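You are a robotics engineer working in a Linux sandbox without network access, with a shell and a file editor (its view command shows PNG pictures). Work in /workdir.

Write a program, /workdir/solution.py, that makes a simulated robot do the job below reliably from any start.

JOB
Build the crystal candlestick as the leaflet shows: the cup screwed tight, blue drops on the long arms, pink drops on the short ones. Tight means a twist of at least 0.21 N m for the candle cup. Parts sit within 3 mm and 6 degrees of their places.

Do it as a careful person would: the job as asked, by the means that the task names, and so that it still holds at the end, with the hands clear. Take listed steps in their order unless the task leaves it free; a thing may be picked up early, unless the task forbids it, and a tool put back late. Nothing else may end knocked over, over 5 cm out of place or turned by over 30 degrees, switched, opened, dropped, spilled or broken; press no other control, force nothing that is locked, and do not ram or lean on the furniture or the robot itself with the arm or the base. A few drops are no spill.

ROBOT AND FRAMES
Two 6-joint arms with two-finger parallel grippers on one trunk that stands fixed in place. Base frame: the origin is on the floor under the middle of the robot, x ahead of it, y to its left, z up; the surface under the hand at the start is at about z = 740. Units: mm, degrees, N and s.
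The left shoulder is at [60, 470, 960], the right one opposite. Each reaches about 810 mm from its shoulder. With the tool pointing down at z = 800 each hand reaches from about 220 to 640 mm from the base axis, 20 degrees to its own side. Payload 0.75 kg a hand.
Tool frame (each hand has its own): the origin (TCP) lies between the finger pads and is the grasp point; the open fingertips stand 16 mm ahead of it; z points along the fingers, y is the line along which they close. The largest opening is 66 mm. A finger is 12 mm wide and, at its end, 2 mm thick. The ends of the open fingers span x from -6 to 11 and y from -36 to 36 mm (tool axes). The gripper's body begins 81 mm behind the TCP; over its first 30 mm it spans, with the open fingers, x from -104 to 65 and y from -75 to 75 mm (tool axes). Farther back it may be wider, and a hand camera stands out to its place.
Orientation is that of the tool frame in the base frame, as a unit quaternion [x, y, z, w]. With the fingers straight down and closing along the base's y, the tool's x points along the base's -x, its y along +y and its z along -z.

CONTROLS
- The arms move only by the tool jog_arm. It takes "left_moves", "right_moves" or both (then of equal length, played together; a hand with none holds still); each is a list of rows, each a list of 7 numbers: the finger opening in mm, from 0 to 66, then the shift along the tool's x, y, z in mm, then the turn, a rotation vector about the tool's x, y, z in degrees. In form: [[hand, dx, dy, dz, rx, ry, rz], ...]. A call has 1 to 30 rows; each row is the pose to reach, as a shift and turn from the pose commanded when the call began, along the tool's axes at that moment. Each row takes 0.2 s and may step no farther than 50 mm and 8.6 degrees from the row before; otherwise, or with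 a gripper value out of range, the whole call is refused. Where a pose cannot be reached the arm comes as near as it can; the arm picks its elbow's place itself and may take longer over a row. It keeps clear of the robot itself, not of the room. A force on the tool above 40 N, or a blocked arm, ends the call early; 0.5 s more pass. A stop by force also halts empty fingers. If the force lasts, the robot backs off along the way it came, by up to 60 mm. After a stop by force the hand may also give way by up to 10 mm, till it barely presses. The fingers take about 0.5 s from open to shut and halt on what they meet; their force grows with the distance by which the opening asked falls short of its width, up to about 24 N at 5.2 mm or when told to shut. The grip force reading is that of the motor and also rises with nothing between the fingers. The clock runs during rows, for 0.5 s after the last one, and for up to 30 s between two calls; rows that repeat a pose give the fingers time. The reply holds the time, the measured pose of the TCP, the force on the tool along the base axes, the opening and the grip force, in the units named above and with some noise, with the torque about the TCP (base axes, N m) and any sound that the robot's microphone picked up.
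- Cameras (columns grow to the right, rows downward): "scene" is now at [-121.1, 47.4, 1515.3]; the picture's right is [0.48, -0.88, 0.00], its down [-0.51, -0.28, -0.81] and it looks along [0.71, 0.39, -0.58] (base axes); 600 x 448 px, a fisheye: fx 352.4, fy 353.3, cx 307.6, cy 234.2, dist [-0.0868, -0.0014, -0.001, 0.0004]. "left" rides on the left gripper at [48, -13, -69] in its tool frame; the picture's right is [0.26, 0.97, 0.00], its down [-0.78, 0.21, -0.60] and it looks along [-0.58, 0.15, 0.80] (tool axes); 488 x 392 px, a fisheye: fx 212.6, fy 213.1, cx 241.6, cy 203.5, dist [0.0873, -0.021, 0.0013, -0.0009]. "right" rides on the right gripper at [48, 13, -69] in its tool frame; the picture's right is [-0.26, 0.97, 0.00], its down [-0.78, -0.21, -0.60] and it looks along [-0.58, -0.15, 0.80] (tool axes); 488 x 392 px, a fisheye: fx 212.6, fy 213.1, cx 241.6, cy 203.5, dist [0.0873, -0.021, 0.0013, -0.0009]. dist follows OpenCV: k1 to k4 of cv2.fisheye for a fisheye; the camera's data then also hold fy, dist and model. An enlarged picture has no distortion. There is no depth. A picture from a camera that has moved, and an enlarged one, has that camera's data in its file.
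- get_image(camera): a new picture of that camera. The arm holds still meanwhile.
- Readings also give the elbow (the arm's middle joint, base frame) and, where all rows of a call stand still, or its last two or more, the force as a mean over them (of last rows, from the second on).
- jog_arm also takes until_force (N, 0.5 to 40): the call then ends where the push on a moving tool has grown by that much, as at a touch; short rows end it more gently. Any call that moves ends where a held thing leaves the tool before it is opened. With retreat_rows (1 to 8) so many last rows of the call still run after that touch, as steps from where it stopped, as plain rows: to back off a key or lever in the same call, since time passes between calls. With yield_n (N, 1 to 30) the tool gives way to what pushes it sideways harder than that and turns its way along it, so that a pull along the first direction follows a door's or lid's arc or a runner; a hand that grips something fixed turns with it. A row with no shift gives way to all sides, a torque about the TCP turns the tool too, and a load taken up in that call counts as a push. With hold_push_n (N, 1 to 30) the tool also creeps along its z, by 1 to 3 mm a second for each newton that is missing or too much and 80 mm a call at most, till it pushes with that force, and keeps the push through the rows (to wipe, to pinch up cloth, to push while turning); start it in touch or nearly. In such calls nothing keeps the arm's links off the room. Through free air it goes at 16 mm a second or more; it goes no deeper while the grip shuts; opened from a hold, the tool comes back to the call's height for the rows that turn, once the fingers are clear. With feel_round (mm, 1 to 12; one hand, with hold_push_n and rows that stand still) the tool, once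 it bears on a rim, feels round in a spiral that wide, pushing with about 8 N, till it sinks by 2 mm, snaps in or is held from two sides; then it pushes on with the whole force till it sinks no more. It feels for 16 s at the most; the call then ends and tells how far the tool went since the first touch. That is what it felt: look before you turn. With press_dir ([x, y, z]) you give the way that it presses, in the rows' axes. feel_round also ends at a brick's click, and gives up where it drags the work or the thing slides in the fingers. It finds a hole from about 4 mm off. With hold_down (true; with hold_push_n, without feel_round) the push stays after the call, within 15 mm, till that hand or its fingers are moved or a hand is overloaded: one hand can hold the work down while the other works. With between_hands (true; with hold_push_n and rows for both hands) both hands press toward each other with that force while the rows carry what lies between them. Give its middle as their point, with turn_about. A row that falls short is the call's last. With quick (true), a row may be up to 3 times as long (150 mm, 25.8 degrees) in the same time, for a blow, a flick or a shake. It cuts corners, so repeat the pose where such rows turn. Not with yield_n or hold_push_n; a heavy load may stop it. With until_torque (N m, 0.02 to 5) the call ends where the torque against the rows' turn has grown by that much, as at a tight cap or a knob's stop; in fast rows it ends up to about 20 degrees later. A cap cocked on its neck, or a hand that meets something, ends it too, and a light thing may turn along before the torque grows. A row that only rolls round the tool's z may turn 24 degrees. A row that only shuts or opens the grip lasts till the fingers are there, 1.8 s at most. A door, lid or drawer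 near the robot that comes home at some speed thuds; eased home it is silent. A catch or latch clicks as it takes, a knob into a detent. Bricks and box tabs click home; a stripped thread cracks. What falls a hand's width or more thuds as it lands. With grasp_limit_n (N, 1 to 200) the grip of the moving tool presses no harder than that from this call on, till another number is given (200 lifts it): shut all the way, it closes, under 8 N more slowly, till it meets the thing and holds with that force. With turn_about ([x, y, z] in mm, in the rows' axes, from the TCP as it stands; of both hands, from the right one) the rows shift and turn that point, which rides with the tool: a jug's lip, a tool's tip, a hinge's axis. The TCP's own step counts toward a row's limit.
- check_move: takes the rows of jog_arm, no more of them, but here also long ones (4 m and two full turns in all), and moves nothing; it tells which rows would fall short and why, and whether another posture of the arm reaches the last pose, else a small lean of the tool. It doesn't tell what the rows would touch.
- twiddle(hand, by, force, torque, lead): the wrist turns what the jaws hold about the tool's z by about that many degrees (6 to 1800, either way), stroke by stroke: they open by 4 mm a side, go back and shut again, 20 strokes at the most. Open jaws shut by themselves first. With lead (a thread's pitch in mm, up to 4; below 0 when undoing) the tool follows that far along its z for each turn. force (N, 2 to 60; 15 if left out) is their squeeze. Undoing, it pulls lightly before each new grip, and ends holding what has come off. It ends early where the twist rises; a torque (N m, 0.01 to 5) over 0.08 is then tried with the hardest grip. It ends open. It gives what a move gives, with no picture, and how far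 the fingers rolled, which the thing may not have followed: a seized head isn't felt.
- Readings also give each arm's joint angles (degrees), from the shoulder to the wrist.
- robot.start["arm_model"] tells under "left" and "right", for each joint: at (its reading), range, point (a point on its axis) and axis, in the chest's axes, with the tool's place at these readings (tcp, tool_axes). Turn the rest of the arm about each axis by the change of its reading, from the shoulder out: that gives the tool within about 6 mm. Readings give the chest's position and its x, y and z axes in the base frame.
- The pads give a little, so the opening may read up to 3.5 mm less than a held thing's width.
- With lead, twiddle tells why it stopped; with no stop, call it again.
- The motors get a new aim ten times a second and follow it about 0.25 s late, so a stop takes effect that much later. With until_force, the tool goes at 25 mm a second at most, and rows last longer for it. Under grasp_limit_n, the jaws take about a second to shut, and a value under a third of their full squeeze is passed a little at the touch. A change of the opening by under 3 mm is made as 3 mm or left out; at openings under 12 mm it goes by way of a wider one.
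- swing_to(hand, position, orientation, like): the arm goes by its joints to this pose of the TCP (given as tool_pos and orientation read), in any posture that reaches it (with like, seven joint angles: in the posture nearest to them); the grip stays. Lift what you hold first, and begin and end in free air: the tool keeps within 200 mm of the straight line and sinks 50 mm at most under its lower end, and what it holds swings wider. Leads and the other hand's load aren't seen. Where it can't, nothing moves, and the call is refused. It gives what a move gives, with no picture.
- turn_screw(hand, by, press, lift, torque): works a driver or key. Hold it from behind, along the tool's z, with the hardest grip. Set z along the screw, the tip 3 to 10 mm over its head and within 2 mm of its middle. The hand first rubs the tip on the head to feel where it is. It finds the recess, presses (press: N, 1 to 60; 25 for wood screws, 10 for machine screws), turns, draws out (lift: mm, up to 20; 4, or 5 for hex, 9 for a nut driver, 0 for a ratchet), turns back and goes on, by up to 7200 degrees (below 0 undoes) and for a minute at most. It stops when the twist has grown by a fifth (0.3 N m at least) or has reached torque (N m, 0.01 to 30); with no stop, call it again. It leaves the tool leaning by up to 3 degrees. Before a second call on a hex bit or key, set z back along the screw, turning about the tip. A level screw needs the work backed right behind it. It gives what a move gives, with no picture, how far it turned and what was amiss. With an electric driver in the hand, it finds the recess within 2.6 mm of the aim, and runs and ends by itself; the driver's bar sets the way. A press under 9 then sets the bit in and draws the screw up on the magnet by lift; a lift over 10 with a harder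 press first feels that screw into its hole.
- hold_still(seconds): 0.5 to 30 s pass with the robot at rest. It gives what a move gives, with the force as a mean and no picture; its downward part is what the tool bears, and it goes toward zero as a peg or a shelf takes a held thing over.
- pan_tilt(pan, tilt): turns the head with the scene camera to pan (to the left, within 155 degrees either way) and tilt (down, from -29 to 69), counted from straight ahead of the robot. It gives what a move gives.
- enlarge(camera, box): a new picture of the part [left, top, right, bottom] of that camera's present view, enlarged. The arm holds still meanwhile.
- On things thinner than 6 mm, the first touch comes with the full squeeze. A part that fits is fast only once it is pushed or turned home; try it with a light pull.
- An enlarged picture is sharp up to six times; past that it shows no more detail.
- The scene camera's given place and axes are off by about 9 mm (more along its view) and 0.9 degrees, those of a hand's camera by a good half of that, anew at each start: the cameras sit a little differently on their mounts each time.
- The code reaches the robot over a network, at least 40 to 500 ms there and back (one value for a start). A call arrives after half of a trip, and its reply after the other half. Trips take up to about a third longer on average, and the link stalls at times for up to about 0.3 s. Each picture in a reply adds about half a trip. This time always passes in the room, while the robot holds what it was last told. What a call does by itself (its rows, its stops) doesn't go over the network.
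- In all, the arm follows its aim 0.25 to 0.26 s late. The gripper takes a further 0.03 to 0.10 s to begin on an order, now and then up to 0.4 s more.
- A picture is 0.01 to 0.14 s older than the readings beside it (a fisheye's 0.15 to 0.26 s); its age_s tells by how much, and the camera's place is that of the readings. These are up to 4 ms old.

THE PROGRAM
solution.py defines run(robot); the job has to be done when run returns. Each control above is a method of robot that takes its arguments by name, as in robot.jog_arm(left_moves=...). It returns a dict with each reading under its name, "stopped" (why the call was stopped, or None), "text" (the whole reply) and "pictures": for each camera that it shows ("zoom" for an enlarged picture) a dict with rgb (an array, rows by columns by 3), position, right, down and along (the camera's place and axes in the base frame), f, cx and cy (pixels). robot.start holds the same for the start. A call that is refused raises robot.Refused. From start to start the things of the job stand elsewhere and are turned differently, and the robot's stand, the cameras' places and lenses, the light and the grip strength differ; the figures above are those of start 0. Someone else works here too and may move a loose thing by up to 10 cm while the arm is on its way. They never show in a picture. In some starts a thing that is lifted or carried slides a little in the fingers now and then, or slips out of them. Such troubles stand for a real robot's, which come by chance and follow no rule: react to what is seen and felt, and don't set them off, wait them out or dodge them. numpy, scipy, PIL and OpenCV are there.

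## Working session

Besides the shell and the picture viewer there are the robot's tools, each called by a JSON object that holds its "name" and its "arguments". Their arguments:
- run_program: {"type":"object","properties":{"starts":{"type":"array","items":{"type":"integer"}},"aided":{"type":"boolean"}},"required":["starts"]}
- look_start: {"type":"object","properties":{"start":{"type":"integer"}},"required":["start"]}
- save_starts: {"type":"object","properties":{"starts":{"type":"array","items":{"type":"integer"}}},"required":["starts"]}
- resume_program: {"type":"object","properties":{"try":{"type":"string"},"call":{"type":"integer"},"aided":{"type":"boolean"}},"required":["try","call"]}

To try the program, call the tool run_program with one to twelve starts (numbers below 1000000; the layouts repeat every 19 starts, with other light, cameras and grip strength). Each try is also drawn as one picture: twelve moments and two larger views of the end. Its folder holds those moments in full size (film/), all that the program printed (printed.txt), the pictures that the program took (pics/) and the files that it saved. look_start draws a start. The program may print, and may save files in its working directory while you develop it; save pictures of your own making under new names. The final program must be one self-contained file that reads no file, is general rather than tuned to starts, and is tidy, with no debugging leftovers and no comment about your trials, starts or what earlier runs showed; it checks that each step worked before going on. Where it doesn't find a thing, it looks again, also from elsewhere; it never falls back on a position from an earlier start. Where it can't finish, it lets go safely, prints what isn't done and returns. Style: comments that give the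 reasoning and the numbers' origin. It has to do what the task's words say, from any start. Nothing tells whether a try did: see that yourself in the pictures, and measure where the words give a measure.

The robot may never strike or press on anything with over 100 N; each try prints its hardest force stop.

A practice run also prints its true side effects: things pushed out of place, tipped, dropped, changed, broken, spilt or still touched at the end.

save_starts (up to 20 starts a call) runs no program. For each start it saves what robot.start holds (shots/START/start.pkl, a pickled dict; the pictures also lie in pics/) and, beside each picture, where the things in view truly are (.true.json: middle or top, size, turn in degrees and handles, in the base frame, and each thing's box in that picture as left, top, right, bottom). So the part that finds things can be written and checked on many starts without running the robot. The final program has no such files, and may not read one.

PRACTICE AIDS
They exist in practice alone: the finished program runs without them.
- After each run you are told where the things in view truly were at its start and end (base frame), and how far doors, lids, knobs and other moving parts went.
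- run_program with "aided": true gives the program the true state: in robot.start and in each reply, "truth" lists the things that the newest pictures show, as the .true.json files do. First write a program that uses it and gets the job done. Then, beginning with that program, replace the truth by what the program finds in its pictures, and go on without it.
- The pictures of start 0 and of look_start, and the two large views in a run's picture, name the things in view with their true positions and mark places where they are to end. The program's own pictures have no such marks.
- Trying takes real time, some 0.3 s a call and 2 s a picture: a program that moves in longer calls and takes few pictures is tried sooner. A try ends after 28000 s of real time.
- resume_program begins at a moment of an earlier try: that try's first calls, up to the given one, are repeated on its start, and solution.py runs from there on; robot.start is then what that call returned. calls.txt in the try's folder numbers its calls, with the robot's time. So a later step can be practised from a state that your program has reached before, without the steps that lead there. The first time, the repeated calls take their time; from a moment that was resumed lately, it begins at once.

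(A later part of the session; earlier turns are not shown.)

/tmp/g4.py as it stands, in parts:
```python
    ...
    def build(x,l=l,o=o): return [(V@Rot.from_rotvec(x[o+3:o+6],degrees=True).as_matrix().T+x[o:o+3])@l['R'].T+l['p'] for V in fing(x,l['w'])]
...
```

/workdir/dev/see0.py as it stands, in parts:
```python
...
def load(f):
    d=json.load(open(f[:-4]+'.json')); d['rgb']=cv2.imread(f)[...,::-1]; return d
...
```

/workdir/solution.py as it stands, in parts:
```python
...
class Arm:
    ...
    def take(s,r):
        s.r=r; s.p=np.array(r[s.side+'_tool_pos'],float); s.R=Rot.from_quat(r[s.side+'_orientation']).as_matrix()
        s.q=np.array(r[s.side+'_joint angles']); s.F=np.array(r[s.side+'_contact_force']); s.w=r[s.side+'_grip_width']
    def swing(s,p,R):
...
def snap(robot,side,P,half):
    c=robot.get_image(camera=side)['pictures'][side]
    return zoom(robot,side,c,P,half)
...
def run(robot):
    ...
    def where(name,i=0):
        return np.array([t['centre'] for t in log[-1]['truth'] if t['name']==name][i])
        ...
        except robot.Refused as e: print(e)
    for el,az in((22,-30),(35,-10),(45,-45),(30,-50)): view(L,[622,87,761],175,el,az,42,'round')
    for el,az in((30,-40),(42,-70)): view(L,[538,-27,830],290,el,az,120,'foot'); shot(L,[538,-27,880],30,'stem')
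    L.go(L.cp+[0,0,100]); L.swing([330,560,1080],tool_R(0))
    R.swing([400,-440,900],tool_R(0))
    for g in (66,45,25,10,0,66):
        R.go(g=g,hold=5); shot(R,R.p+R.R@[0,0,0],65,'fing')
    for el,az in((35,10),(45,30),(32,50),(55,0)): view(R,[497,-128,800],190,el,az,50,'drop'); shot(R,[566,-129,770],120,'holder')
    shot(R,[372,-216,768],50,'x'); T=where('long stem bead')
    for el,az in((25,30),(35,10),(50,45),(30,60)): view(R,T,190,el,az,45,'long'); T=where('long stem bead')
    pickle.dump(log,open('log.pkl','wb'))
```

View /tmp/a.png

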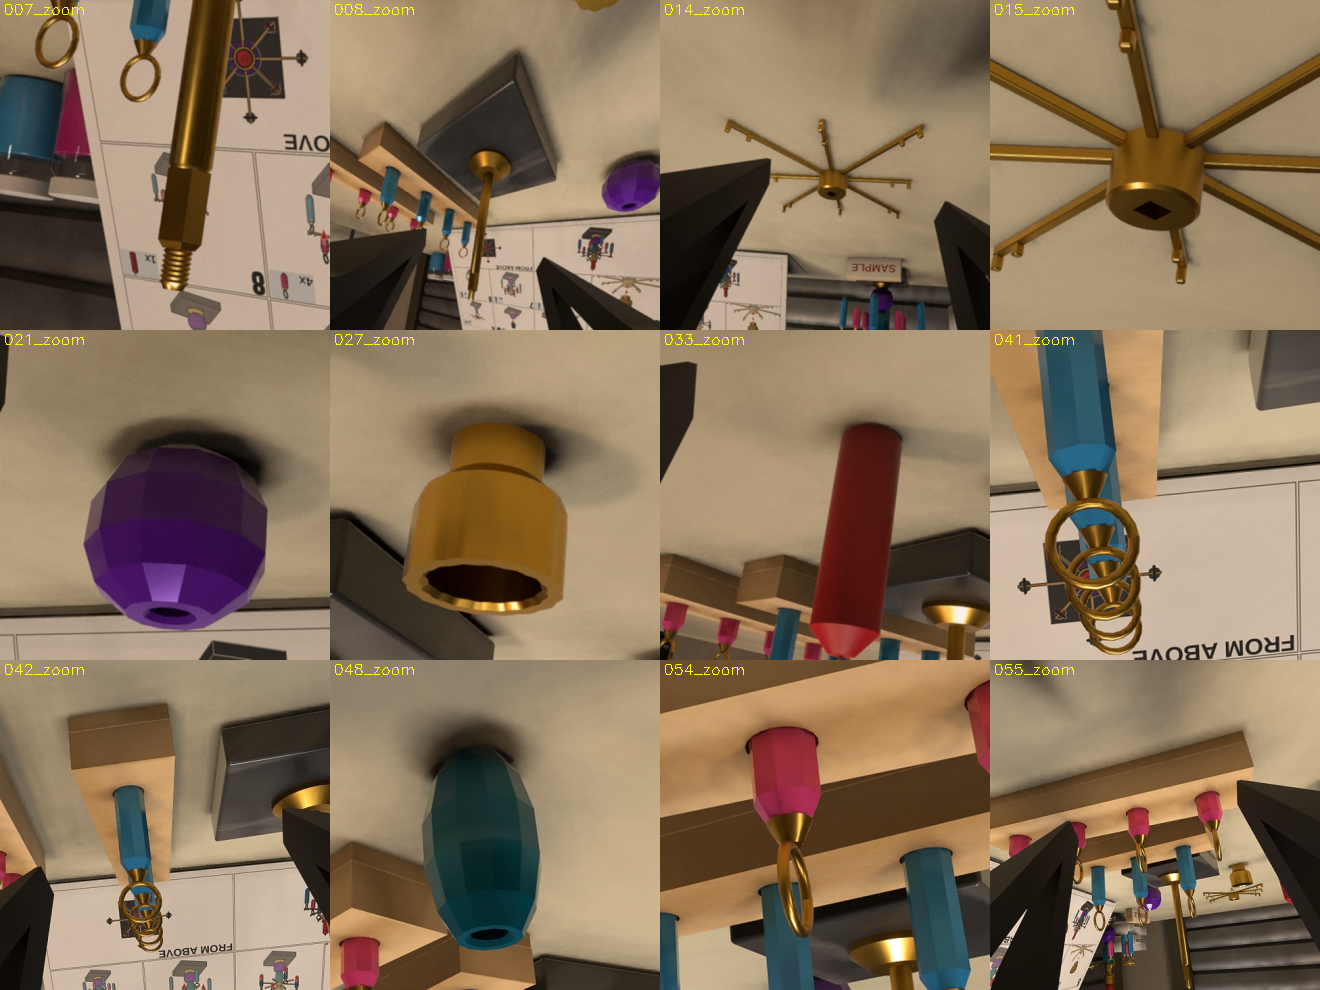

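```bash
cd /workdir && python3 - <<'E'
import pickle,cv2,numpy as np
L=pickle.load(open('runs/009_start0/log.pkl','rb'))
F=[l for l in L if l['tag']=='fing']
print([(l['side'],l['w'],round(l['pic']['f'])) for l in F])
ims=[cv2.resize(((l['pic']['rgb'][...,::-1]/255.)**.6*255).astype(np.uint8),(330,330)) for l in F[:4]]
a=cv2.imread('runs/002_start0/pics/005_scene.png'); b=cv2.imread('runs/005_start0/pics/013_left.png')
b=((b/255.)**.6*255).astype(np.uint8)
row=np.zeros((448,1320,3),np.uint8); row[:,:600]=a; row[:392,600:1088]=b
cv2.imwrite('/tmp/a.png',np.vstack([np.hstack(ims),row]))
E
cat runs/002_start0/pics/005_scene.json
```

```text
[('left', 65.9, 210), ('left', 44.9, 210), ('left', 25.0, 210), ('left', 10.1, 210), ('left', 0.0, 210), ('left', 65.7, 210), ('right', 65.9, 210), ('right', 44.9, 210), ('right', 25.0, 210), ('right', 10.1, 210), ('right', 0.0, 210), ('right', 65.7, 210)]
{"position": [-116.6, 0.0, 1500.0], "right": [0.0003, -1.0, 0.0], "down": [-0.7073, -0.0002, -0.7069], "along": [0.7069, 0.0002, -0.7073], "f": 352.4, "cx": 307.6, "cy": 234.2, "fy": 353.3, "dist": [-0.0868, -0.0014, -0.001, 0.0004], "model": "fisheye", "age_s": 0.183}
```

View /tmp/a.png

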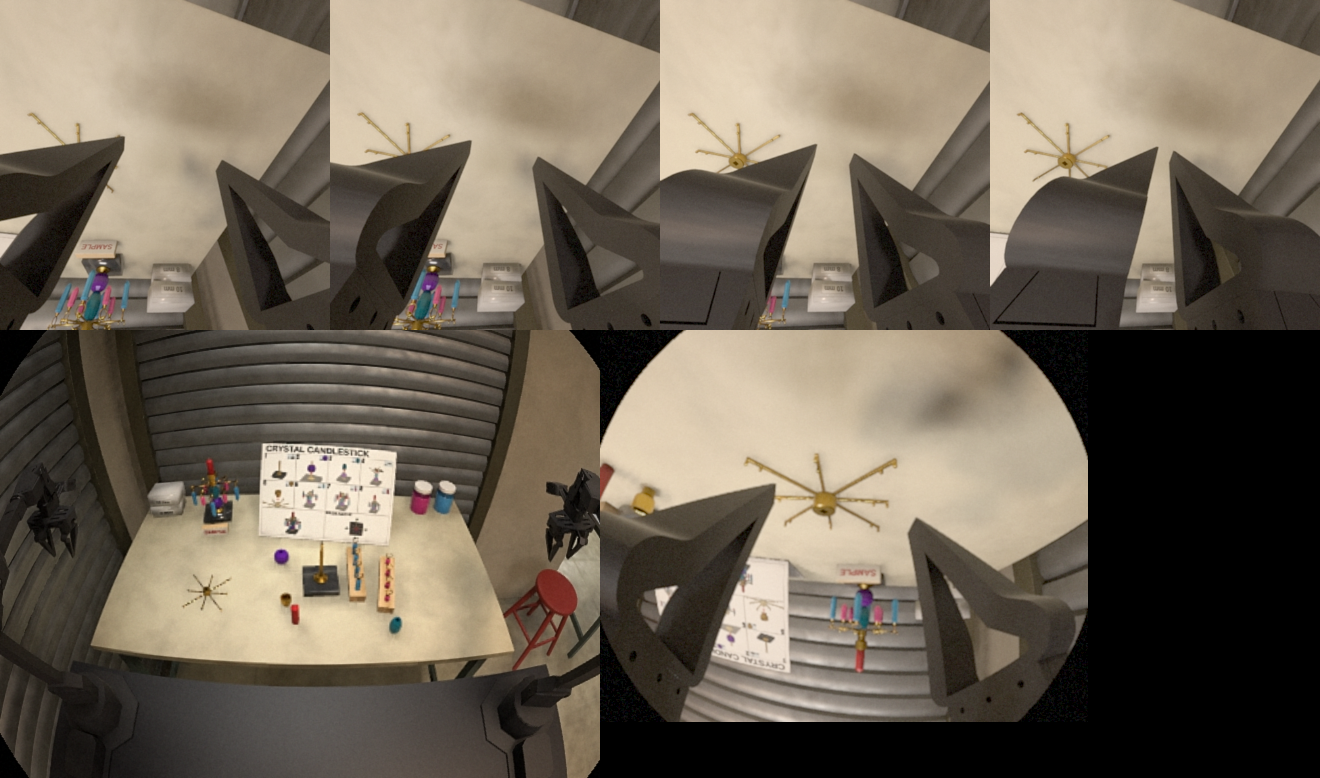

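```bash
mkdir -p /workdir/src && cd /workdir/src && cat > a_head.py <<'E'
"""Builds the crystal candlestick of the leaflet.

The arms' readings are off by millimetres and degrees, so nothing is taken on trust: the outlines
of the parts are fitted in enlarged pictures, and one Kalman filter learns from these fits where
the parts are and how arms and cameras differ from their readings. All lengths are in mm and all
angles in radians, unless multiplied by DEG.
"""
import itertools

import cv2
import numpy as np
from scipy.spatial import ConvexHull
from scipy.spatial.transform import Rotation

DEG = np.pi / 180
TABLE = 740.0
X, Y, Z = np.eye(3)
SIDES = ('left', 'right')


class Setback(Exception):
    """A step did not work out; the message says what was seen or felt."""


# ---------------------------------------------------------------- frames

def turn(vector):
    return cv2.Rodrigues(np.asarray(vector, float))[0]


def frame(place=(0, 0, 0), axes=np.eye(3)):
    pose = np.eye(4)
    pose[:3, :3], pose[:3, 3] = axes, place
    return pose


def inverse(pose):
    return frame(-pose[:3, 3] @ pose[:3, :3], pose[:3, :3].T)


def carry(pose, points):
    return np.asarray(points, float) @ pose[:3, :3].T + pose[:3, 3]


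def shifted(pose, shift):
    return frame(pose[:3, 3] + shift, pose[:3, :3])


def nudged(pose, twist):
    """The pose shifted by twist[:3] and turned by twist[3:] about its own origin."""
    return frame(pose[:3, 3] + twist[:3], turn(twist[3:]) @ pose[:3, :3])


def between(first, second):
    """The twist that nudges the first pose into the second."""
    spin = Rotation.from_matrix(second[:3, :3] @ first[:3, :3].T).as_rotvec()
    return np.r_[second[:3, 3] - first[:3, 3], spin]


def upright(place, yaw=0.0):
    return frame(place, turn(yaw * Z))


def heading(vector):
    return np.arctan2(vector[1], vector[0])


def level(angle):
    return np.array([np.cos(angle), np.sin(angle), 0.0])


def wrapped(angle, period=2 * np.pi):
    return (angle + period / 2) % period - period / 2


def lean_of(pose):
    return np.arccos(np.clip(pose[2, 2], -1, 1))


def tool_axes(yaw, tilt):
    """Fingers closing level and leaning by tilt toward the heading yaw, the camera behind them."""
    return turn(yaw * Z) @ turn(-tilt * Y) @ np.diag([-1.0, 1.0, -1.0])


def lever(point, axes=np.eye(3)):
    """Maps a twist about this point, along these axes, to the same twist about the origin."""
    matrix = np.zeros((6, 6))
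    matrix[:3, :3] = matrix[3:, 3:] = axes
    matrix[:3, 3:] = np.cross(point, axes.T).T
    return matrix


def spread(shift, spin):
    """Standard deviations of a twist from mm and degrees, one or three of each."""
    return np.r_[np.ones(3) * shift, np.ones(3) * spin * DEG]


# ---------------------------------------------------------------- arm geometry

# From robot.start["arm_model"]: shoulder to elbow to wrist to TCP. The elbow sits 60 mm off the
# upper arm's line, which bends the zero of two joints by 11.2 degrees.
UPPER_ARM, FOREARM, HAND, ELBOW_BEND = 305.9, 300.0, 199.7, 11.22 * DEG
SHOULDER = {'left': np.array([60.0, 470.0, 960.0]), 'right': np.array([60.0, -470.0, 960.0])}
MIRROR = {'left': -1, 'right': 1}
# The joints' ranges less a margin. The wrist stays bent, because its two rolls line up at zero.
JOINT_LOW = np.array([-120, -95, 14, -100, 14, -168]) * DEG
JOINT_HIGH = np.array([120, 67, 150, 100, 120, 168]) * DEG


def forward(side, q):
    """The tool's pose, and a point on and the direction of each joint's axis."""
    sign, shoulder = MIRROR[side], SHOULDER[side]
    upper = turn(sign * q[0] * Z) @ turn((q[1] + ELBOW_BEND) * Y)
    elbow = shoulder + UPPER_ARM * upper[:, 2]
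    fore = upper @ turn((q[2] - ELBOW_BEND) * Y) @ turn(sign * q[3] * Z)
    wrist = elbow + FOREARM * fore[:, 2]
    tool = fore @ turn(q[4] * Y) @ turn(sign * q[5] * Z)
    points = np.array([shoulder, shoulder, elbow, wrist, wrist, wrist])
    axes = np.array([sign * Z, upper[:, 1], upper[:, 1], sign * fore[:, 2], fore[:, 1],
                     sign * tool[:, 2]])
    return frame(wrist + HAND * tool[:, 2], tool), points, axes


def joints_for(side, pose):
    """Joint angles, elbow up, for this pose; beyond its reach the elbow comes out straight."""
    sign = MIRROR[side]
    wrist = pose[:3, 3] - HAND * pose[:3, 2] - SHOULDER[side]
    bend = np.arccos(np.clip((wrist @ wrist - UPPER_ARM ** 2 - FOREARM ** 2)
                             / (2 * UPPER_ARM * FOREARM), -1, 1))
    pitch = (np.arctan2(np.hypot(wrist[0], wrist[1]), wrist[2])
             - np.arctan2(FOREARM * np.sin(bend), UPPER_ARM + FOREARM * np.cos(bend)))
    rest = (turn(heading(wrist) * Z) @ turn((pitch + bend) * Y)).T @ pose[:3, :3]
    return np.array([sign * heading(wrist), pitch - ELBOW_BEND, bend + ELBOW_BEND,
                     sign * heading(rest[:, 2]), np.arccos(np.clip(rest[2, 2], -1, 1)),
                     sign * np.arctan2(rest[2, 1], -rest[2, 0])])


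def gravity_load(tool, points, axes, payload=0.0):
    """Rough weight torque on each joint in N m, for links of about 1 kg each."""
    masses = ((1.0, (points[0] + points[2]) / 2, 2), (1.0, (points[2] + points[3]) / 2, 3),
              (1.0, carry(tool, [10, 0, -110]), 6), (payload, tool[:3, 3], 6))
    load = np.zeros(6)
    for mass, centre, count in masses:
        load[:count] -= 0.00981 * mass * np.cross(axes, centre - points)[:count, 2]
    return load


E
cat > b_shapes.py <<'E'
# ---------------------------------------------------------------- shapes
# Measured in enlarged pictures. A part's origin is the middle of its underside.

class Piece:
    """A convex solid of one colour. Blur widens the doubt about its edges, as for rounded ones."""

    def __init__(self, colour, corners, blur=1.0):
        self.colour, self.blur, self.corners = colour, blur, np.asarray(corners, float)
        self.planes = np.unique(ConvexHull(self.corners).equations.round(5), axis=0)
        self.centre = self.corners.mean(0)
        self.radius = np.linalg.norm(self.corners - self.centre, axis=1).max()

    def entry(self, eye, rays):
        """How far along each ray, in ray lengths, it enters the piece; infinite if it misses."""
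        rate = rays @ self.planes[:, :3].T + 1e-12
        meet = -(self.planes[:, :3] @ eye + self.planes[:, 3]) / rate
        enter = np.where(rate < 0, meet, -np.inf).max(1)
        leave = np.where(rate > 0, meet, np.inf).min(1)
        return np.where((enter < leave) & (leave > 0), enter, np.inf)

    def distance(self, points):
        """A lower bound of each point's distance; negative inside."""
        return (points @ self.planes[:, :3].T + self.planes[:, 3]).max(-1)


def lathe(profile, sides=24):
    return np.array([radius * level(2 * np.pi * k / sides) + height * Z
                     for radius, height in profile for k in range(sides)])


def block(xs, ys, zs):
    return np.array(list(itertools.product(xs, ys, zs)), float)


STEM_TOP, KEY_TOP, CROWN_SEAT, COLLAR_TOP = 153.0, 145.0, 129.0, 31.0
HUB_HEIGHT, RING_RADIUS, WIRE = 16.0, 10.0, 1.15
ARM_LENGTH = {'blue': 84.0, 'pink': 62.0}
DROP_HEIGHT = {'blue': 82.0, 'pink': 60.0}
DROP_PITCH, DROP_FOOTING = 46.0, 8.0    # a holder's holes: their spacing and their floor


def crown_pieces():
    pieces = [Piece('gold', lathe([(11.5, 0), (11.5, 15.3), (10.8, HUB_HEIGHT)]))]
    for k in range(8):
        end, width = ARM_LENGTH['pink' if k % 2 else 'blue'], (-1.4, 1.4)
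        for xs, zs in (((11, end), (0, 3)), ((end - 3, end), (3, 8)),
                       ((end - 16, end - 13), (3, 7))):
            pieces.append(Piece('gold', block(xs, width, zs) @ turn(k * 45 * DEG * Z).T))
    return pieces


def drop_pieces(colour):
    """The prism, its cap and the ring, which stands in the y-z plane."""
    top = DROP_HEIGHT[colour]
    pieces = [Piece(colour, lathe([(1, 0), (6.8, 10), (6.8, top - 28), (4.2, top - 25.7)], 12)),
              Piece('gold', lathe([(4.2, top - 25.7), (1.7, top - 19.5)], 12))]
    section = lathe([(WIRE, 0)], 8) + (RING_RADIUS - WIRE) * Y
    for k in range(16):
        ends = np.vstack([section @ turn(step * np.pi / 8 * X).T for step in (k, k + 1)])
        pieces.append(Piece('gold', ends + (top - RING_RADIUS) * Z))
    return pieces


SHAPES = {
    'foot': [Piece('dark', block((-50, 50), (-50, 50), (0, 21)), blur=4),
             Piece('gold', lathe([(18, 21), (18, 24), (10, COLLAR_TOP)]), blur=3),
             Piece('gold', lathe([(4.4, COLLAR_TOP), (4.4, 130)], 16)),
             Piece('gold', block((-3.1, 3.1), (-3.1, 3.1), (130, KEY_TOP))),
             Piece('gold', lathe([(2.65, KEY_TOP), (2.65, STEM_TOP - 0.5)], 16))],
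    # The beads have 12 and 10 facets; these are their mean radii.
    'round bead': [Piece('purple', lathe([(10.9, 0), (19.6, 6), (23.7, 15), (23.7, 27),
                                          (19.6, 36), (10.9, 42)]))],
    'long bead': [Piece('teal', lathe([(8.9, 0), (13.8, 8.5), (16.7, 21), (16.7, 35),
                                       (13.8, 47.5), (8.9, 56)]))],
    'crown': crown_pieces(),
    'cup': [Piece('gold', lathe([(9.5, 0), (9.5, 9.5)])),
            Piece('gold', lathe([(10.2, 9.5), (15.1, 14), (15.1, 31)]))],
    'candle': [Piece('red', lathe([(10.5, 0), (10.5, 61), (4, 68)]))],
    'blue': drop_pieces('blue'),
    'pink': drop_pieces('pink'),
    'holder': [Piece('wood', block((-95, 95), (-22, 22), (0, 26)))],
}

# One finger in the tool frame, y counted outward from its pad: the tapering tip, and the arch
# behind it, which only hides things and bumps into them.
FINGER_TIP = np.vstack([block((-2.4, 7.5), (0, 2), [16]),
                        [[-16.4, 3.9, -25], [12.2, 3.9, -25], [-7.4, 20, -25], [15.9, 19.7, -25]]])
FINGER_ARCH = np.vstack([FINGER_TIP[4:], block((-24, 24), (4, 40), (-50, -81))])
FINGERS = {sign: [Piece('finger', FINGER_TIP * [1, sign, 1]),
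                  Piece('finger', FINGER_ARCH * [1, sign, 1])] for sign in (-1, 1)}
# The gripper's body as the manual gives it, and the camera that stands out from it.
HAND_BODY = [Piece('finger', block((-104, 65), (-75, 75), (-81, -111))),
             Piece('finger', block((-104, 75), (-75, 75), (-111, -230))),
             Piece('finger', block((30, 72), (-36, 36), (-60, -111)))]


def finger_solids(tool, opening):
    return [(piece, tool @ frame(sign * opening / 2 * Y))
            for sign, pieces in FINGERS.items() for piece in pieces]


E
cat > c_see.py <<'E'
# ---------------------------------------------------------------- pictures

# Hue, half its range (degrees) and the saturation from which a colour counts fully, once the
# picture is divided by the table's colour.
COLOURS = {'gold': (40, 24, 0.5), 'purple': (268, 40, 0.4), 'teal': (195, 25, 0.45),
           'blue': (205, 28, 0.35), 'pink': (344, 22, 0.42), 'red': (2, 17, 0.55)}


def table_colour(rgb):
    """The commonest colour among the brighter pixels, which is the table's."""
    pixels = cv2.resize(rgb, (80, 80), interpolation=cv2.INTER_AREA).reshape(-1, 3) + 1.0
    pixels = pixels[pixels[:, 1] >= np.percentile(pixels[:, 1], 50)]
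    tint = pixels / pixels[:, 1:2]
    centre = np.median(tint, axis=0)
    for width in (0.1, 0.05, 0.03):
        weight = np.exp(-0.5 * ((tint - centre) ** 2).sum(1) / width ** 2) + 1e-12
        centre = weight @ tint / weight.sum()
    return centre


def camera_pose(data):
    axes = np.array([data['right'], data['down'], data['along']], float).T
    return frame(data['position'], Rotation.from_matrix(axes).as_matrix())


def fisheye_pixels(data, points):
    """Where points given in the camera's axes lie in its plain picture."""
    off_axis = np.hypot(points[:, 0], points[:, 1]) + 1e-9
    angle = np.arctan2(off_axis, points[:, 2])
    bent = angle * np.polyval(np.r_[data['dist'][::-1], 1], angle ** 2)
    return ([data['cx'], data['cy']]
            + points[:, :2] * (bent / off_axis)[:, None] * [data['f'], data['fy']])


def sample(image, pixels):
    pixels = np.asarray(pixels, np.float32)
    return cv2.remap(image, pixels[..., 0], pixels[..., 1], cv2.INTER_LINEAR,
                     borderMode=cv2.BORDER_REPLICATE)


class Picture:
    """An enlarged picture, scaled so that the lit table is about 1 in all three colours."""

    def __init__(self, camera, data, white):
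        self.camera, self.given = camera, camera_pose(data)
        self.focal, self.middle = data['f'], np.array([data['cx'], data['cy']])
        rgb = (data['rgb'] / white).astype(np.float32)
        self.rgb = rgb / max(float(np.percentile(rgb[::4, ::4, 1], 85)), 20.0)
        self.size = np.array(rgb.shape[1::-1])
        self.hsv = cv2.cvtColor(cv2.GaussianBlur(self.rgb, (0, 0), 0.8) + 0.02, cv2.COLOR_RGB2HSV)
        self.cache = {}

    def project(self, points):
        """Pixels of points given in the camera's axes."""
        return self.middle + self.focal * points[..., :2] / np.maximum(points[..., 2:], 1.0)

    def inside(self, pixels, border=4):
        return ((pixels >= border) & (pixels < self.size - border)).all(-1)

    def mask(self, colour):
        """From 0 to 1, how much each pixel has this colour."""
        if colour not in self.cache:
            hue, saturation, value = cv2.split(self.hsv)
            if colour in COLOURS:
                middle, width, full = COLOURS[colour]
                mask = (np.clip((width - abs(wrapped(hue - middle, 360))) / 8, 0, 1)
                        * np.clip(2 * saturation / full - 1, 0, 1))
            else:
                mask = np.clip((0.62 - value) / 0.25, 0, 1) * np.clip(3 - 5 * saturation, 0, 1)
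            self.cache[colour] = mask.astype(np.float32)
        return self.cache[colour]

    def slope(self, colour, blur):
        """The blurred mask's gradient, of length 1 at a clean edge."""
        if (colour, blur) not in self.cache:
            soft = cv2.GaussianBlur(self.mask(colour), (0, 0), blur)
            self.cache[colour, blur] = cv2.merge(
                [cv2.Sobel(soft, -1, dx, 1 - dx, scale=np.hypot(blur, 0.8) * 2.5 / 8)
                 for dx in (1, 0)])
        return self.cache[colour, blur]


class Outline:
    """Points along the visible outline of some solids, all given in the camera's axes."""

    def __init__(self, picture, solids, others, pivot, keep=None):
        self.picture = picture
        found = [self.trace(piece, pose) for piece, pose in solids]
        self.points, self.normals = (np.vstack([part[k] for part in found]) for k in (0, 1))
        counts = [len(part[0]) for part in found]
        self.colours = np.repeat([piece.colour for piece, _ in solids], counts)
        self.blur = np.repeat([piece.blur for piece, _ in solids], counts)
        self.pixels = picture.project(self.points)
        self.select(picture.inside(self.pixels) & (self.points[:, 2] > 20))
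        if keep:
            self.select(keep(self.points))
        self.select(~self.hidden(solids + others))
        # How each pixel moves under a twist of the solids about the pivot.
        x, y, z = self.points.T
        by_shift = picture.focal * np.array([[1 / z, 0 * z, -x / z ** 2],
                                             [0 * z, 1 / z, -y / z ** 2]]).transpose(2, 0, 1)
        by_spin = np.cross((self.points - pivot)[:, None], by_shift)
        self.motion = np.concatenate([by_shift, by_spin], axis=2)
        self.across = np.einsum('ni,nij->nj', self.normals, self.motion)

    def __len__(self):
        return len(self.points)

    def select(self, chosen):
        for name in ('points', 'normals', 'colours', 'blur', 'pixels'):
            setattr(self, name, getattr(self, name)[chosen])

    def trace(self, piece, pose, spacing=4.0):
        """Evenly spaced points round one solid's silhouette, with their outward normals."""
        corners = carry(pose, piece.corners)
        pixels = self.picture.project(corners)
        hull = cv2.convexHull(pixels.astype(np.float32), returnPoints=False)[:, 0]
        ahead = np.roll(hull, -1)
        edges = pixels[ahead] - pixels[hull]
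        lengths = np.hypot(*edges.T) + 1e-9
        run = np.r_[0, np.cumsum(lengths)]
        stops = np.arange(spacing / 2, run[-1], max(spacing, run[-1] / 600))
        k = np.searchsorted(run, stops) - 1
        share = ((stops - run[k]) / lengths[k])[:, None]
        first, second = corners[hull[k]], corners[ahead[k]]
        # Even steps in the picture are even steps in the inverse of depth.
        near, far = (1 - share) / np.maximum(first[:, 2:], 1), share / np.maximum(second[:, 2:], 1)
        return (near * first + far * second) / (near + far), edges[k, ::-1] * [1, -1] / lengths[k, None]

    def hidden(self, solids):
        """Points with something in front of them, or with their own colour just outside."""
        outside = (self.pixels + 2 * self.normals - self.picture.middle) / self.picture.focal
        rays = np.c_[outside, np.ones(len(self))] * self.points[:, 2:]
        ways = rays / np.linalg.norm(rays, axis=1, keepdims=True)
        hidden = np.zeros(len(self), bool)
        for piece, pose in solids:
            centre = carry(pose, piece.centre)
            near = np.flatnonzero(centre @ centre - (ways @ centre) ** 2 < piece.radius ** 2)
            if len(near):
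                depth = piece.entry(-pose[:3, 3] @ pose[:3, :3], rays[near] @ pose[:3, :3])
                hidden[near] |= (depth < 1) | (np.isfinite(depth) & (self.colours[near] == piece.colour))
        return hidden

    def search(self, doubt, random):
        """The twist within this covariance that lays the outline best on its colours' borders.

        Random twists are scored on ever sharper masks, each round breeding from the best.
        """
        some = random.permutation(len(self))[:130]
        pixels, normals, motion = self.pixels[some], self.normals[some], self.motion[some]
        stiffness = self.across.T @ self.across / len(self)
        belief = np.linalg.inv(doubt)
        reach = np.sqrt(np.trace(stiffness @ doubt))
        best, step = np.zeros((1, 6)), 2 * doubt
        for blur in [b for b in (12, 8, 5, 3, 2) if b < reach / 1.5] + [1.2, 1.2]:
            twists = np.vstack([best, best[random.integers(len(best), size=900)]
                                + random.standard_normal((900, 6)) @ np.linalg.cholesky(step).T])
            moved = pixels + np.einsum('nij,hj->hni', motion, twists, optimize=True)
            score = -0.004 * ((twists @ belief) * twists).sum(1)
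            for colour in set(self.colours[some]):
                own = self.colours[some] == colour
                slope = sample(self.picture.slope(colour, blur), moved[:, own])
                score += np.clip(-(slope * normals[own]).sum(2), -0.3, 0.7).sum(1) / len(some)
            best = twists[np.argsort(-score)[:12]]
            step = np.linalg.inv(belief + stiffness * 3 / blur ** 2)
        return best[0]

    def edges(self, reach):
        """For each point, how far out the nearest fitting edge lies (pixels) and its contrast."""
        steps = np.arange(-reach - 2.5, reach + 2.6, 0.5)
        line = self.pixels[:, None] + steps[:, None] * self.normals[:, None]
        sideways = self.normals[:, None, ::-1] * [1, -1]
        shade = sum(sample(self.picture.rgb, line + k * sideways) for k in (-1, 0, 1)) / 3
        own = np.zeros(line.shape[:2])
        for colour in set(self.colours):
            own[self.colours == colour] = sample(self.picture.mask(colour), line[self.colours == colour])
        contrast = np.linalg.norm(shade[:, 3:-7] - shade[:, 7:-3], axis=2)
        fitting = contrast * (0.25 + 0.75 * own[:, :-10]) * (1 - 0.75 * own[:, 10:])
        steps = steps[5:-5]
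        peak = (fitting * np.exp(-0.5 * (steps / reach) ** 2)).argmax(1)
        window = np.clip(peak[:, None] + np.arange(-2, 3), 0, len(steps) - 1)
        weight = np.take_along_axis(contrast, window, 1) ** 3 + 1e-12
        offset = (weight * steps[window]).sum(1) / weight.sum(1)
        return offset, fitting[np.arange(len(self)), peak]

    def colour_share(self):
        """How much of the band just inside the outline has the right colour."""
        inner = self.pixels[:, None] - self.normals[:, None] * np.array([1.5, 3.0])[:, None]
        return sum(sample(self.picture.mask(colour), inner[self.colours == colour]).max(1).sum()
                   for colour in set(self.colours)) / len(self)


E
cat > d_world.py <<'E'
# ---------------------------------------------------------------- what is known

# Doubt about a part (mm, degrees) that stands on the table, beyond that about x, y and yaw.
STANDING = spread([0, 0, 0.1], [0.15, 0.15, 0])
# The share by which a part's size in a picture misleads about its distance: facets, soft edges.
SIZE_DOUBT = {'round bead': 0.02, 'long bead': 0.025, 'blue': 0.02, 'pink': 0.02, 'cup': 0.015,
              'candle': 0.01}
# What the arm's model leaves unexplained; it is new after some 15 degrees of joint travel.
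LOCAL_ERROR, LOCAL_SPAN = spread(0.5, 0.2), 15 * DEG


class Filter:
    """Errors of all poses in one vector, with their covariance."""

    def __init__(self):
        self.x, self.cov = np.zeros(0), np.zeros((0, 0))

    def add(self, doubt):
        slot = slice(len(self.x), len(self.x) + len(doubt))
        self.x, self.cov = np.pad(self.x, (0, len(doubt))), np.pad(self.cov, (0, len(doubt)))
        self.fade(slot, 0, doubt)
        return slot

    def fade(self, slot, kept, doubt):
        """Keeps a share of these errors and adds new doubt to them."""
        self.x[slot] *= kept
        self.cov[slot] *= kept
        self.cov[:, slot] *= kept
        self.cov[slot, slot] += np.diag(np.square(doubt))

    def rates(self, slot, block_of_rates):
        """A 6 by n matrix: the twist about the origin for each unit of error."""
        rates = np.zeros((6, len(self.x)))
        rates[:, slot] = block_of_rates
        return rates


class Thing:
    """A part: on the table, in a hand (holder) or built in (done)."""

    def __init__(self, errors, kind, pose, doubt):
        self.errors, self.kind, self.slot = errors, kind, errors.add(doubt)
        self.base, self.hand, self.done = pose, None, False

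    def put(self, pose, doubt, hand=None):
        """Starts afresh from this pose, given in the base frame or in that of the hand."""
        self.errors.fade(self.slot, 0, doubt)
        self.base, self.hand = pose, hand

    def loosen(self, doubt):
        self.errors.fade(self.slot, 1, doubt)

    @property
    def own(self):
        return nudged(self.base, self.errors.x[self.slot])

    @property
    def pose(self):
        return self.hand.tool @ self.own if self.hand else self.own

    @property
    def place(self):
        return self.pose[:3, 3]

    @property
    def yaw(self):
        return heading(self.pose[:, 0])

    def rates(self):
        if not self.hand:
            return self.errors.rates(self.slot, lever(self.place))
        return (self.hand.tool_rates()
                + self.errors.rates(self.slot, lever(self.place, self.hand.tool[:3, :3])))

    def solids(self):
        pose = self.pose
        return [(piece, pose) for piece in SHAPES[self.kind]]


class HeadCamera:
    """The scene camera; the manual has it off by 9 mm and 0.9 degrees."""

    def __init__(self, errors, data):
        self.errors, self.name, self.lens = errors, 'scene', data
        self.slot, self.given, self.white = errors.add(spread(8, 0.7)), camera_pose(data), None

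    def note(self, given):
        self.given = given

    @property
    def eye(self):
        return nudged(self.given, self.errors.x[self.slot])

    def eye_rates(self):
        return self.errors.rates(self.slot, lever(self.eye[:3, 3]))


class ArmModel:
    """Where an arm's tool and camera truly are for the joint angles q that it reads.

    The errors: each joint's zero and its bending under weight, the shoulder's pose, the camera's
    mount, and a small rest that changes from place to place.
    """

    def __init__(self, errors, side, start):
        self.errors, self.name, self.lens = errors, side, start['pictures'][side]
        self.white, self.payload, self.opening = None, 0.0, start[side + '_grip_width']
        self.q = self.seen_at = joints_for(side, self.pose_in(start))
        self.mount = inverse(self.pose_in(start)) @ camera_pose(self.lens)
        self.zeros = errors.add(np.array([0.7, 0.7, 0.7, 2.5, 2.5, 2.5]) * DEG)
        self.bending = errors.add(np.array([0, 0.06, 0.12, 0.6, 0.6, 0.6]) * DEG)
        self.shoulder = errors.add(spread(5, 0.5))
        self.local = errors.add(LOCAL_ERROR)
        self.camera = errors.add(spread(3.5, 0.5))

    def pose_in(self, reply):
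        return frame(reply[self.name + '_tool_pos'],
                     Rotation.from_quat(reply[self.name + '_orientation']).as_matrix())

    def note(self, given):
        """Takes the joint angles from a picture's camera data, and ages the local error."""
        self.q = joints_for(self.name, given @ inverse(self.mount))
        kept = np.exp(-0.5 * np.sum((self.q - self.seen_at) ** 2) / LOCAL_SPAN ** 2)
        kept = min(kept, 0.98)
        self.errors.fade(self.local, kept, LOCAL_ERROR * np.sqrt(1 - kept ** 2))
        self.seen_at = self.q

    def chain(self, q):
        x, shoulder = self.errors.x, frame(SHOULDER[self.name])
        load = gravity_load(*forward(self.name, q), self.payload)
        tool, points, axes = forward(self.name, q + x[self.zeros] + x[self.bending] * load)
        moved = nudged(shoulder, x[self.shoulder]) @ inverse(shoulder)
        return nudged(moved @ tool, x[self.local]), carry(moved, points), axes @ moved[:3, :3].T, load

    def tool_at(self, q):
        return self.chain(q)[0]

    def joints_to(self, tool):
        """The readings at which the tool truly has this pose."""
        asked = tool
        for _ in range(4):
            q = joints_for(self.name, asked)
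            asked = nudged(asked, between(self.tool_at(q), tool))
        return joints_for(self.name, asked)

    @property
    def tool(self):
        return self.tool_at(self.q)

    @property
    def eye(self):
        return self.tool @ nudged(self.mount, self.errors.x[self.camera])

    def tool_rates(self):
        tool, points, axes, load = self.chain(self.q)
        joints = np.c_[np.cross(points, axes), axes].T
        rates = self.errors.rates(self.zeros, joints)
        rates[:, self.bending] = joints * load
        rates[:, self.shoulder], rates[:, self.local] = lever(points[0]), lever(tool[:3, 3])
        return rates

    def eye_rates(self):
        return self.tool_rates() + self.errors.rates(
            self.camera, lever(self.eye[:3, 3], self.tool[:3, :3]))


class Fingertips:
    """A hand's own fingertips as something to fit, which tells where its camera sits."""

    kind = 'fingers'

    def __init__(self, hand):
        self.hand, self.rates = hand, hand.tool_rates

    @property
    def pose(self):
        return self.hand.tool

    def solids(self):
        return finger_solids(self.hand.tool, self.hand.opening)[::2]


class World:
    """The parts and the cameras, and the fit that corrects them by a picture."""

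    def __init__(self):
        self.errors, self.things, self.arms = Filter(), [], {}
        self.random = np.random.default_rng(0)

    def add(self, kind, pose, doubt):
        self.things.append(Thing(self.errors, kind, pose, doubt))
        return self.things[-1]

    def all(self, kind):
        return [thing for thing in self.things if thing.kind == kind]

    def outline(self, picture, thing, pivot, extra):
        """The thing's outline as now expected, nudged by a further twist about the pivot."""
        view = inverse(picture.camera.eye)
        centre = carry(view @ thing.pose, pivot)
        moved = nudged(frame(centre), extra) @ frame(-centre) @ view
        others = [solid for other in self.things if other is not thing for solid in other.solids()]
        keep = None
        if thing.kind == 'fingers':
            # Only the foremost 30 mm of a finger are as straight as its model.
            def keep(points):
                return abs(carry(inverse(view @ thing.pose), points)[:, 2] - 1) < 17
        else:
            others += [solid for arm in self.arms.values()
                       for solid in finger_solids(arm.tool, arm.opening)]
        return Outline(picture, [(piece, moved @ pose) for piece, pose in thing.solids()],
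                       [(piece, view @ pose) for piece, pose in others], centre, keep)

    def fit(self, picture, thing, least=0.5):
        """Corrects everything by the thing's outline, if at least that share of it is found.

        This is an iterated Kalman update. What the picture tells is the twist of the thing against
        the camera; a little of it is put down to the picture alone (extra).
        """
        errors, camera = self.errors, picture.camera
        before, extra = errors.x.copy(), np.zeros(6)
        pivot = np.zeros(3) if thing.kind == 'fingers' else SHAPES[thing.kind][0].centre
        found = 0.0
        for reach in (None, 3, 2, 2):
            outline = self.outline(picture, thing, pivot, extra)
            if len(outline) < 20:
                found = 0.0
                break
            eye, centre = camera.eye, carry(thing.pose, pivot)
            rates = np.linalg.solve(lever(centre, eye[:3, :3]), thing.rates() - camera.eye_rates())
            ray = np.r_[carry(inverse(eye), centre), 0, 0, 0]
            own_doubt = (np.diag(spread(0.05 + 0.0003 * ray[2], 0.15) ** 2)
                         + np.outer(ray, ray) * SIZE_DOUBT.get(thing.kind, 0.003) ** 2)
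            doubt = rates @ errors.cov @ rates.T + own_doubt
            if reach is None:
                twist = outline.search(doubt, self.random)
            else:
                now = rates @ (errors.x - before) + extra
                offset, contrast = outline.edges(reach)
                twist, miss = now, offset
                for _ in range(5):
                    # Neighbouring points err alike, so a whole outline counts as 40 at most.
                    weight = (np.clip(contrast / 0.15, 0, 1) ** 2 / (1 + (miss / (0.6 * reach)) ** 2) ** 2
                              / (0.6 * outline.blur) ** 2 * min(1, 40 / len(outline)))
                    told = outline.across.T * weight @ outline.across
                    twist = np.linalg.solve(np.linalg.inv(doubt) + told,
                                            outline.across.T @ (weight * offset) + told @ now)
                    miss = offset - outline.across @ (twist - now)
                found = np.average((abs(miss) < 1.3 * outline.blur ** 0.5) & (contrast > 0.04),
                                   weights=1 / outline.blur)
            pull = np.linalg.solve(doubt, twist)
            errors.x, extra = before + errors.cov @ rates.T @ pull, own_doubt @ pull
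        good = found >= least and outline.colour_share() >= 0.4 and pull @ twist < 40
        DBG.fit(picture, thing, outline, found, good, locals())  #D
        if not good:
            errors.x = before
            return 0.0
        gain = errors.cov @ rates.T
        errors.cov = errors.cov - gain @ np.linalg.solve(np.eye(6) + told @ doubt, told) @ gain.T
        errors.cov = (errors.cov + errors.cov.T) / 2
        return found


E
cat > z_dbg.py <<'E'
class DBG:  #D
    ims=[]; quiet=False; save=False; n=0; tag=''  #D
    @classmethod  #D
    def fit(c,pic,thing,o,found,good,L):  #D
        if 'miss' not in L or len(o)<20:  #D
            if not c.quiet: print('   fit',pic.camera.name,thing.kind,'too few',len(o))  #D
            return  #D
        c.n+=1  #D
        if not c.quiet: print('   fit#%d %s %s n%d found %.2f col %.2f mah %.1f %s'%(c.n,pic.camera.name,thing.kind,len(o),found,o.colour_share(),L['pull']@L['twist'],'' if good else 'REJECTED'),(L['twist']/[1,1,1,DEG,DEG,DEG]).round(1))  #D
        im=np.ascontiguousarray((np.clip(pic.rgb[...,::-1]*.8,0,1)**.8*255).astype(np.uint8))  #D
        for p,e,k,b in zip(o.pixels,L['miss'],L['contrast'],o.blur): cv2.circle(im,tuple(np.round(p*8).astype(int)),7,(0,255,0) if abs(e)<1.3*b**.5 and k>.04 else (0,0,255),-1,cv2.LINE_AA,3)  #D
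        cv2.putText(im,'%d %s %.2f %s'%(c.n,thing.kind,found,'' if good else 'NO'),(4,40),0,.8,(255,0,255),2)  #D
        if c.save: cv2.imwrite('f%03d.jpg'%c.n,im)  #D
        else: c.ims.append(im)  #D
E
cd /workdir && cat > build.py <<'E'
import glob,sys,re
def text(debug=True,extra=None):
    fs=sorted(glob.glob('/workdir/src/[a-y]_*.py'))
    s=''.join(open(f).read() for f in fs)
    if debug:
        s+='\n'+open('/workdir/src/z_dbg.py').read()
        if extra: s+='\n'+open(extra).read()
    else:
        s=''.join(l for l in s.splitlines(True) if not l.rstrip().endswith('#D')).rstrip()+'\n'
    return s
if __name__=='__main__':
    a=sys.argv[1:]
    open('/workdir/solution.py','w').write(text(debug='final' not in a,extra=next((x for x in a if x.endswith('.py')),None)))
E
cat > dev/lib.py <<'E'
import sys,pickle,json,time
sys.path.insert(0,'/workdir')
import build
open('/tmp/built.py','w').write(build.text())
exec(compile(build.text(),'/tmp/built.py','exec'))
np.set_printoptions(suppress=True,linewidth=170,precision=2)
def show(ims,cols=4,size=330,f='/tmp/a.png'):
    ims=[cv2.resize(i,(size,int(size*i.shape[0]/i.shape[1])),interpolation=cv2.INTER_AREA) for i in ims]
    h=max(i.shape[0] for i in ims); ims=[np.pad(i,((0,h-i.shape[0]),(0,0),(0,0))) for i in ims]
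    while len(ims)%cols: ims.append(ims[0]*0)
    cv2.imwrite(f,np.vstack([np.hstack(ims[i:i+cols]) for i in range(0,len(ims),cols)]))
KIND={'candlestick foot':'foot','round stem bead':'round bead','long stem bead':'long bead','hook crown':'crown','candle':'candle','long prism drop':'blue','short prism drop':'pink','candle cup':'cup','drop holder':'holder'}
def true_things(n):
    d=json.load(open('/workdir/shots/%d/pics/000_scene.true.json'%n)); d=d if isinstance(d,list) else d['things']
    return [(KIND[t['name']],upright([t['centre'][0],t['centre'][1],t['foot_top_z'][0]],(t['yaw']+(90 if t['name']=='drop holder' else 0))*DEG)) for t in d if t['name'] in KIND]
E
cat > dev/t1.py <<'E'
exec(open('/workdir/dev/lib.py').read())
S=pickle.load(open('/workdir/shots/0/start.pkl','rb')); L=pickle.load(open('/workdir/runs/009_start0/log.pkl','rb'))
W=World()
for s in SIDES:
    W.arms[s]=a=ArmModel(W.errors,s,S); a.white=table_colour(S['pictures'][s]['rgb']); print(a.white,a.q/DEG,S[s+'_joint angles'])
for k,T in true_things(0): W.add(k,shifted(T,[3,-2,0]),STANDING+spread([5,5,0],[0,0,5]))
t0=time.time()
for i,l in enumerate(L):
    a=W.arms[l['side']]; a.opening=l['w']; pic=Picture(a,l['pic'],a.white); a.note(pic.given)
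    k={'fing':None,'crown':'crown','round':'round bead','foot':'foot','stem':'foot','drop':'blue','holder':'blue','long':'long bead','x':'long bead'}[l['tag']]
    if k is None:
        if l['w']>20: W.fit(pic,Fingertips(a))
    elif k=='blue':
        for t in W.all(k): W.fit(pic,t)
    else:
        t=W.all(k)[0]
        if k=='long bead':
            c=[u['centre'] for u in l['truth'] if u['name']=='long stem bead']
            if c and np.hypot(*(t.place[:2]-c[0][:2]))>20: t.put(upright([c[0][0],c[0][1],740]),STANDING+spread([5,5,0],[0,0,5]))
        W.fit(pic,t)
print('time',time.time()-t0,len(DBG.ims))
for a in W.arms.values():
    x=W.errors.x; print(a.name,x[a.zeros]/DEG,x[a.bending]/DEG,x[a.shoulder]/spread(1,1),x[a.camera]/spread(1,1))
for t,(k,T) in zip(W.things,true_things(0)): print(k,between(T,t.pose)/spread(1,1))
pickle.dump(DBG.ims,open('/tmp/ims.pkl','wb'))
E
python3 dev/t1.py
```

```text
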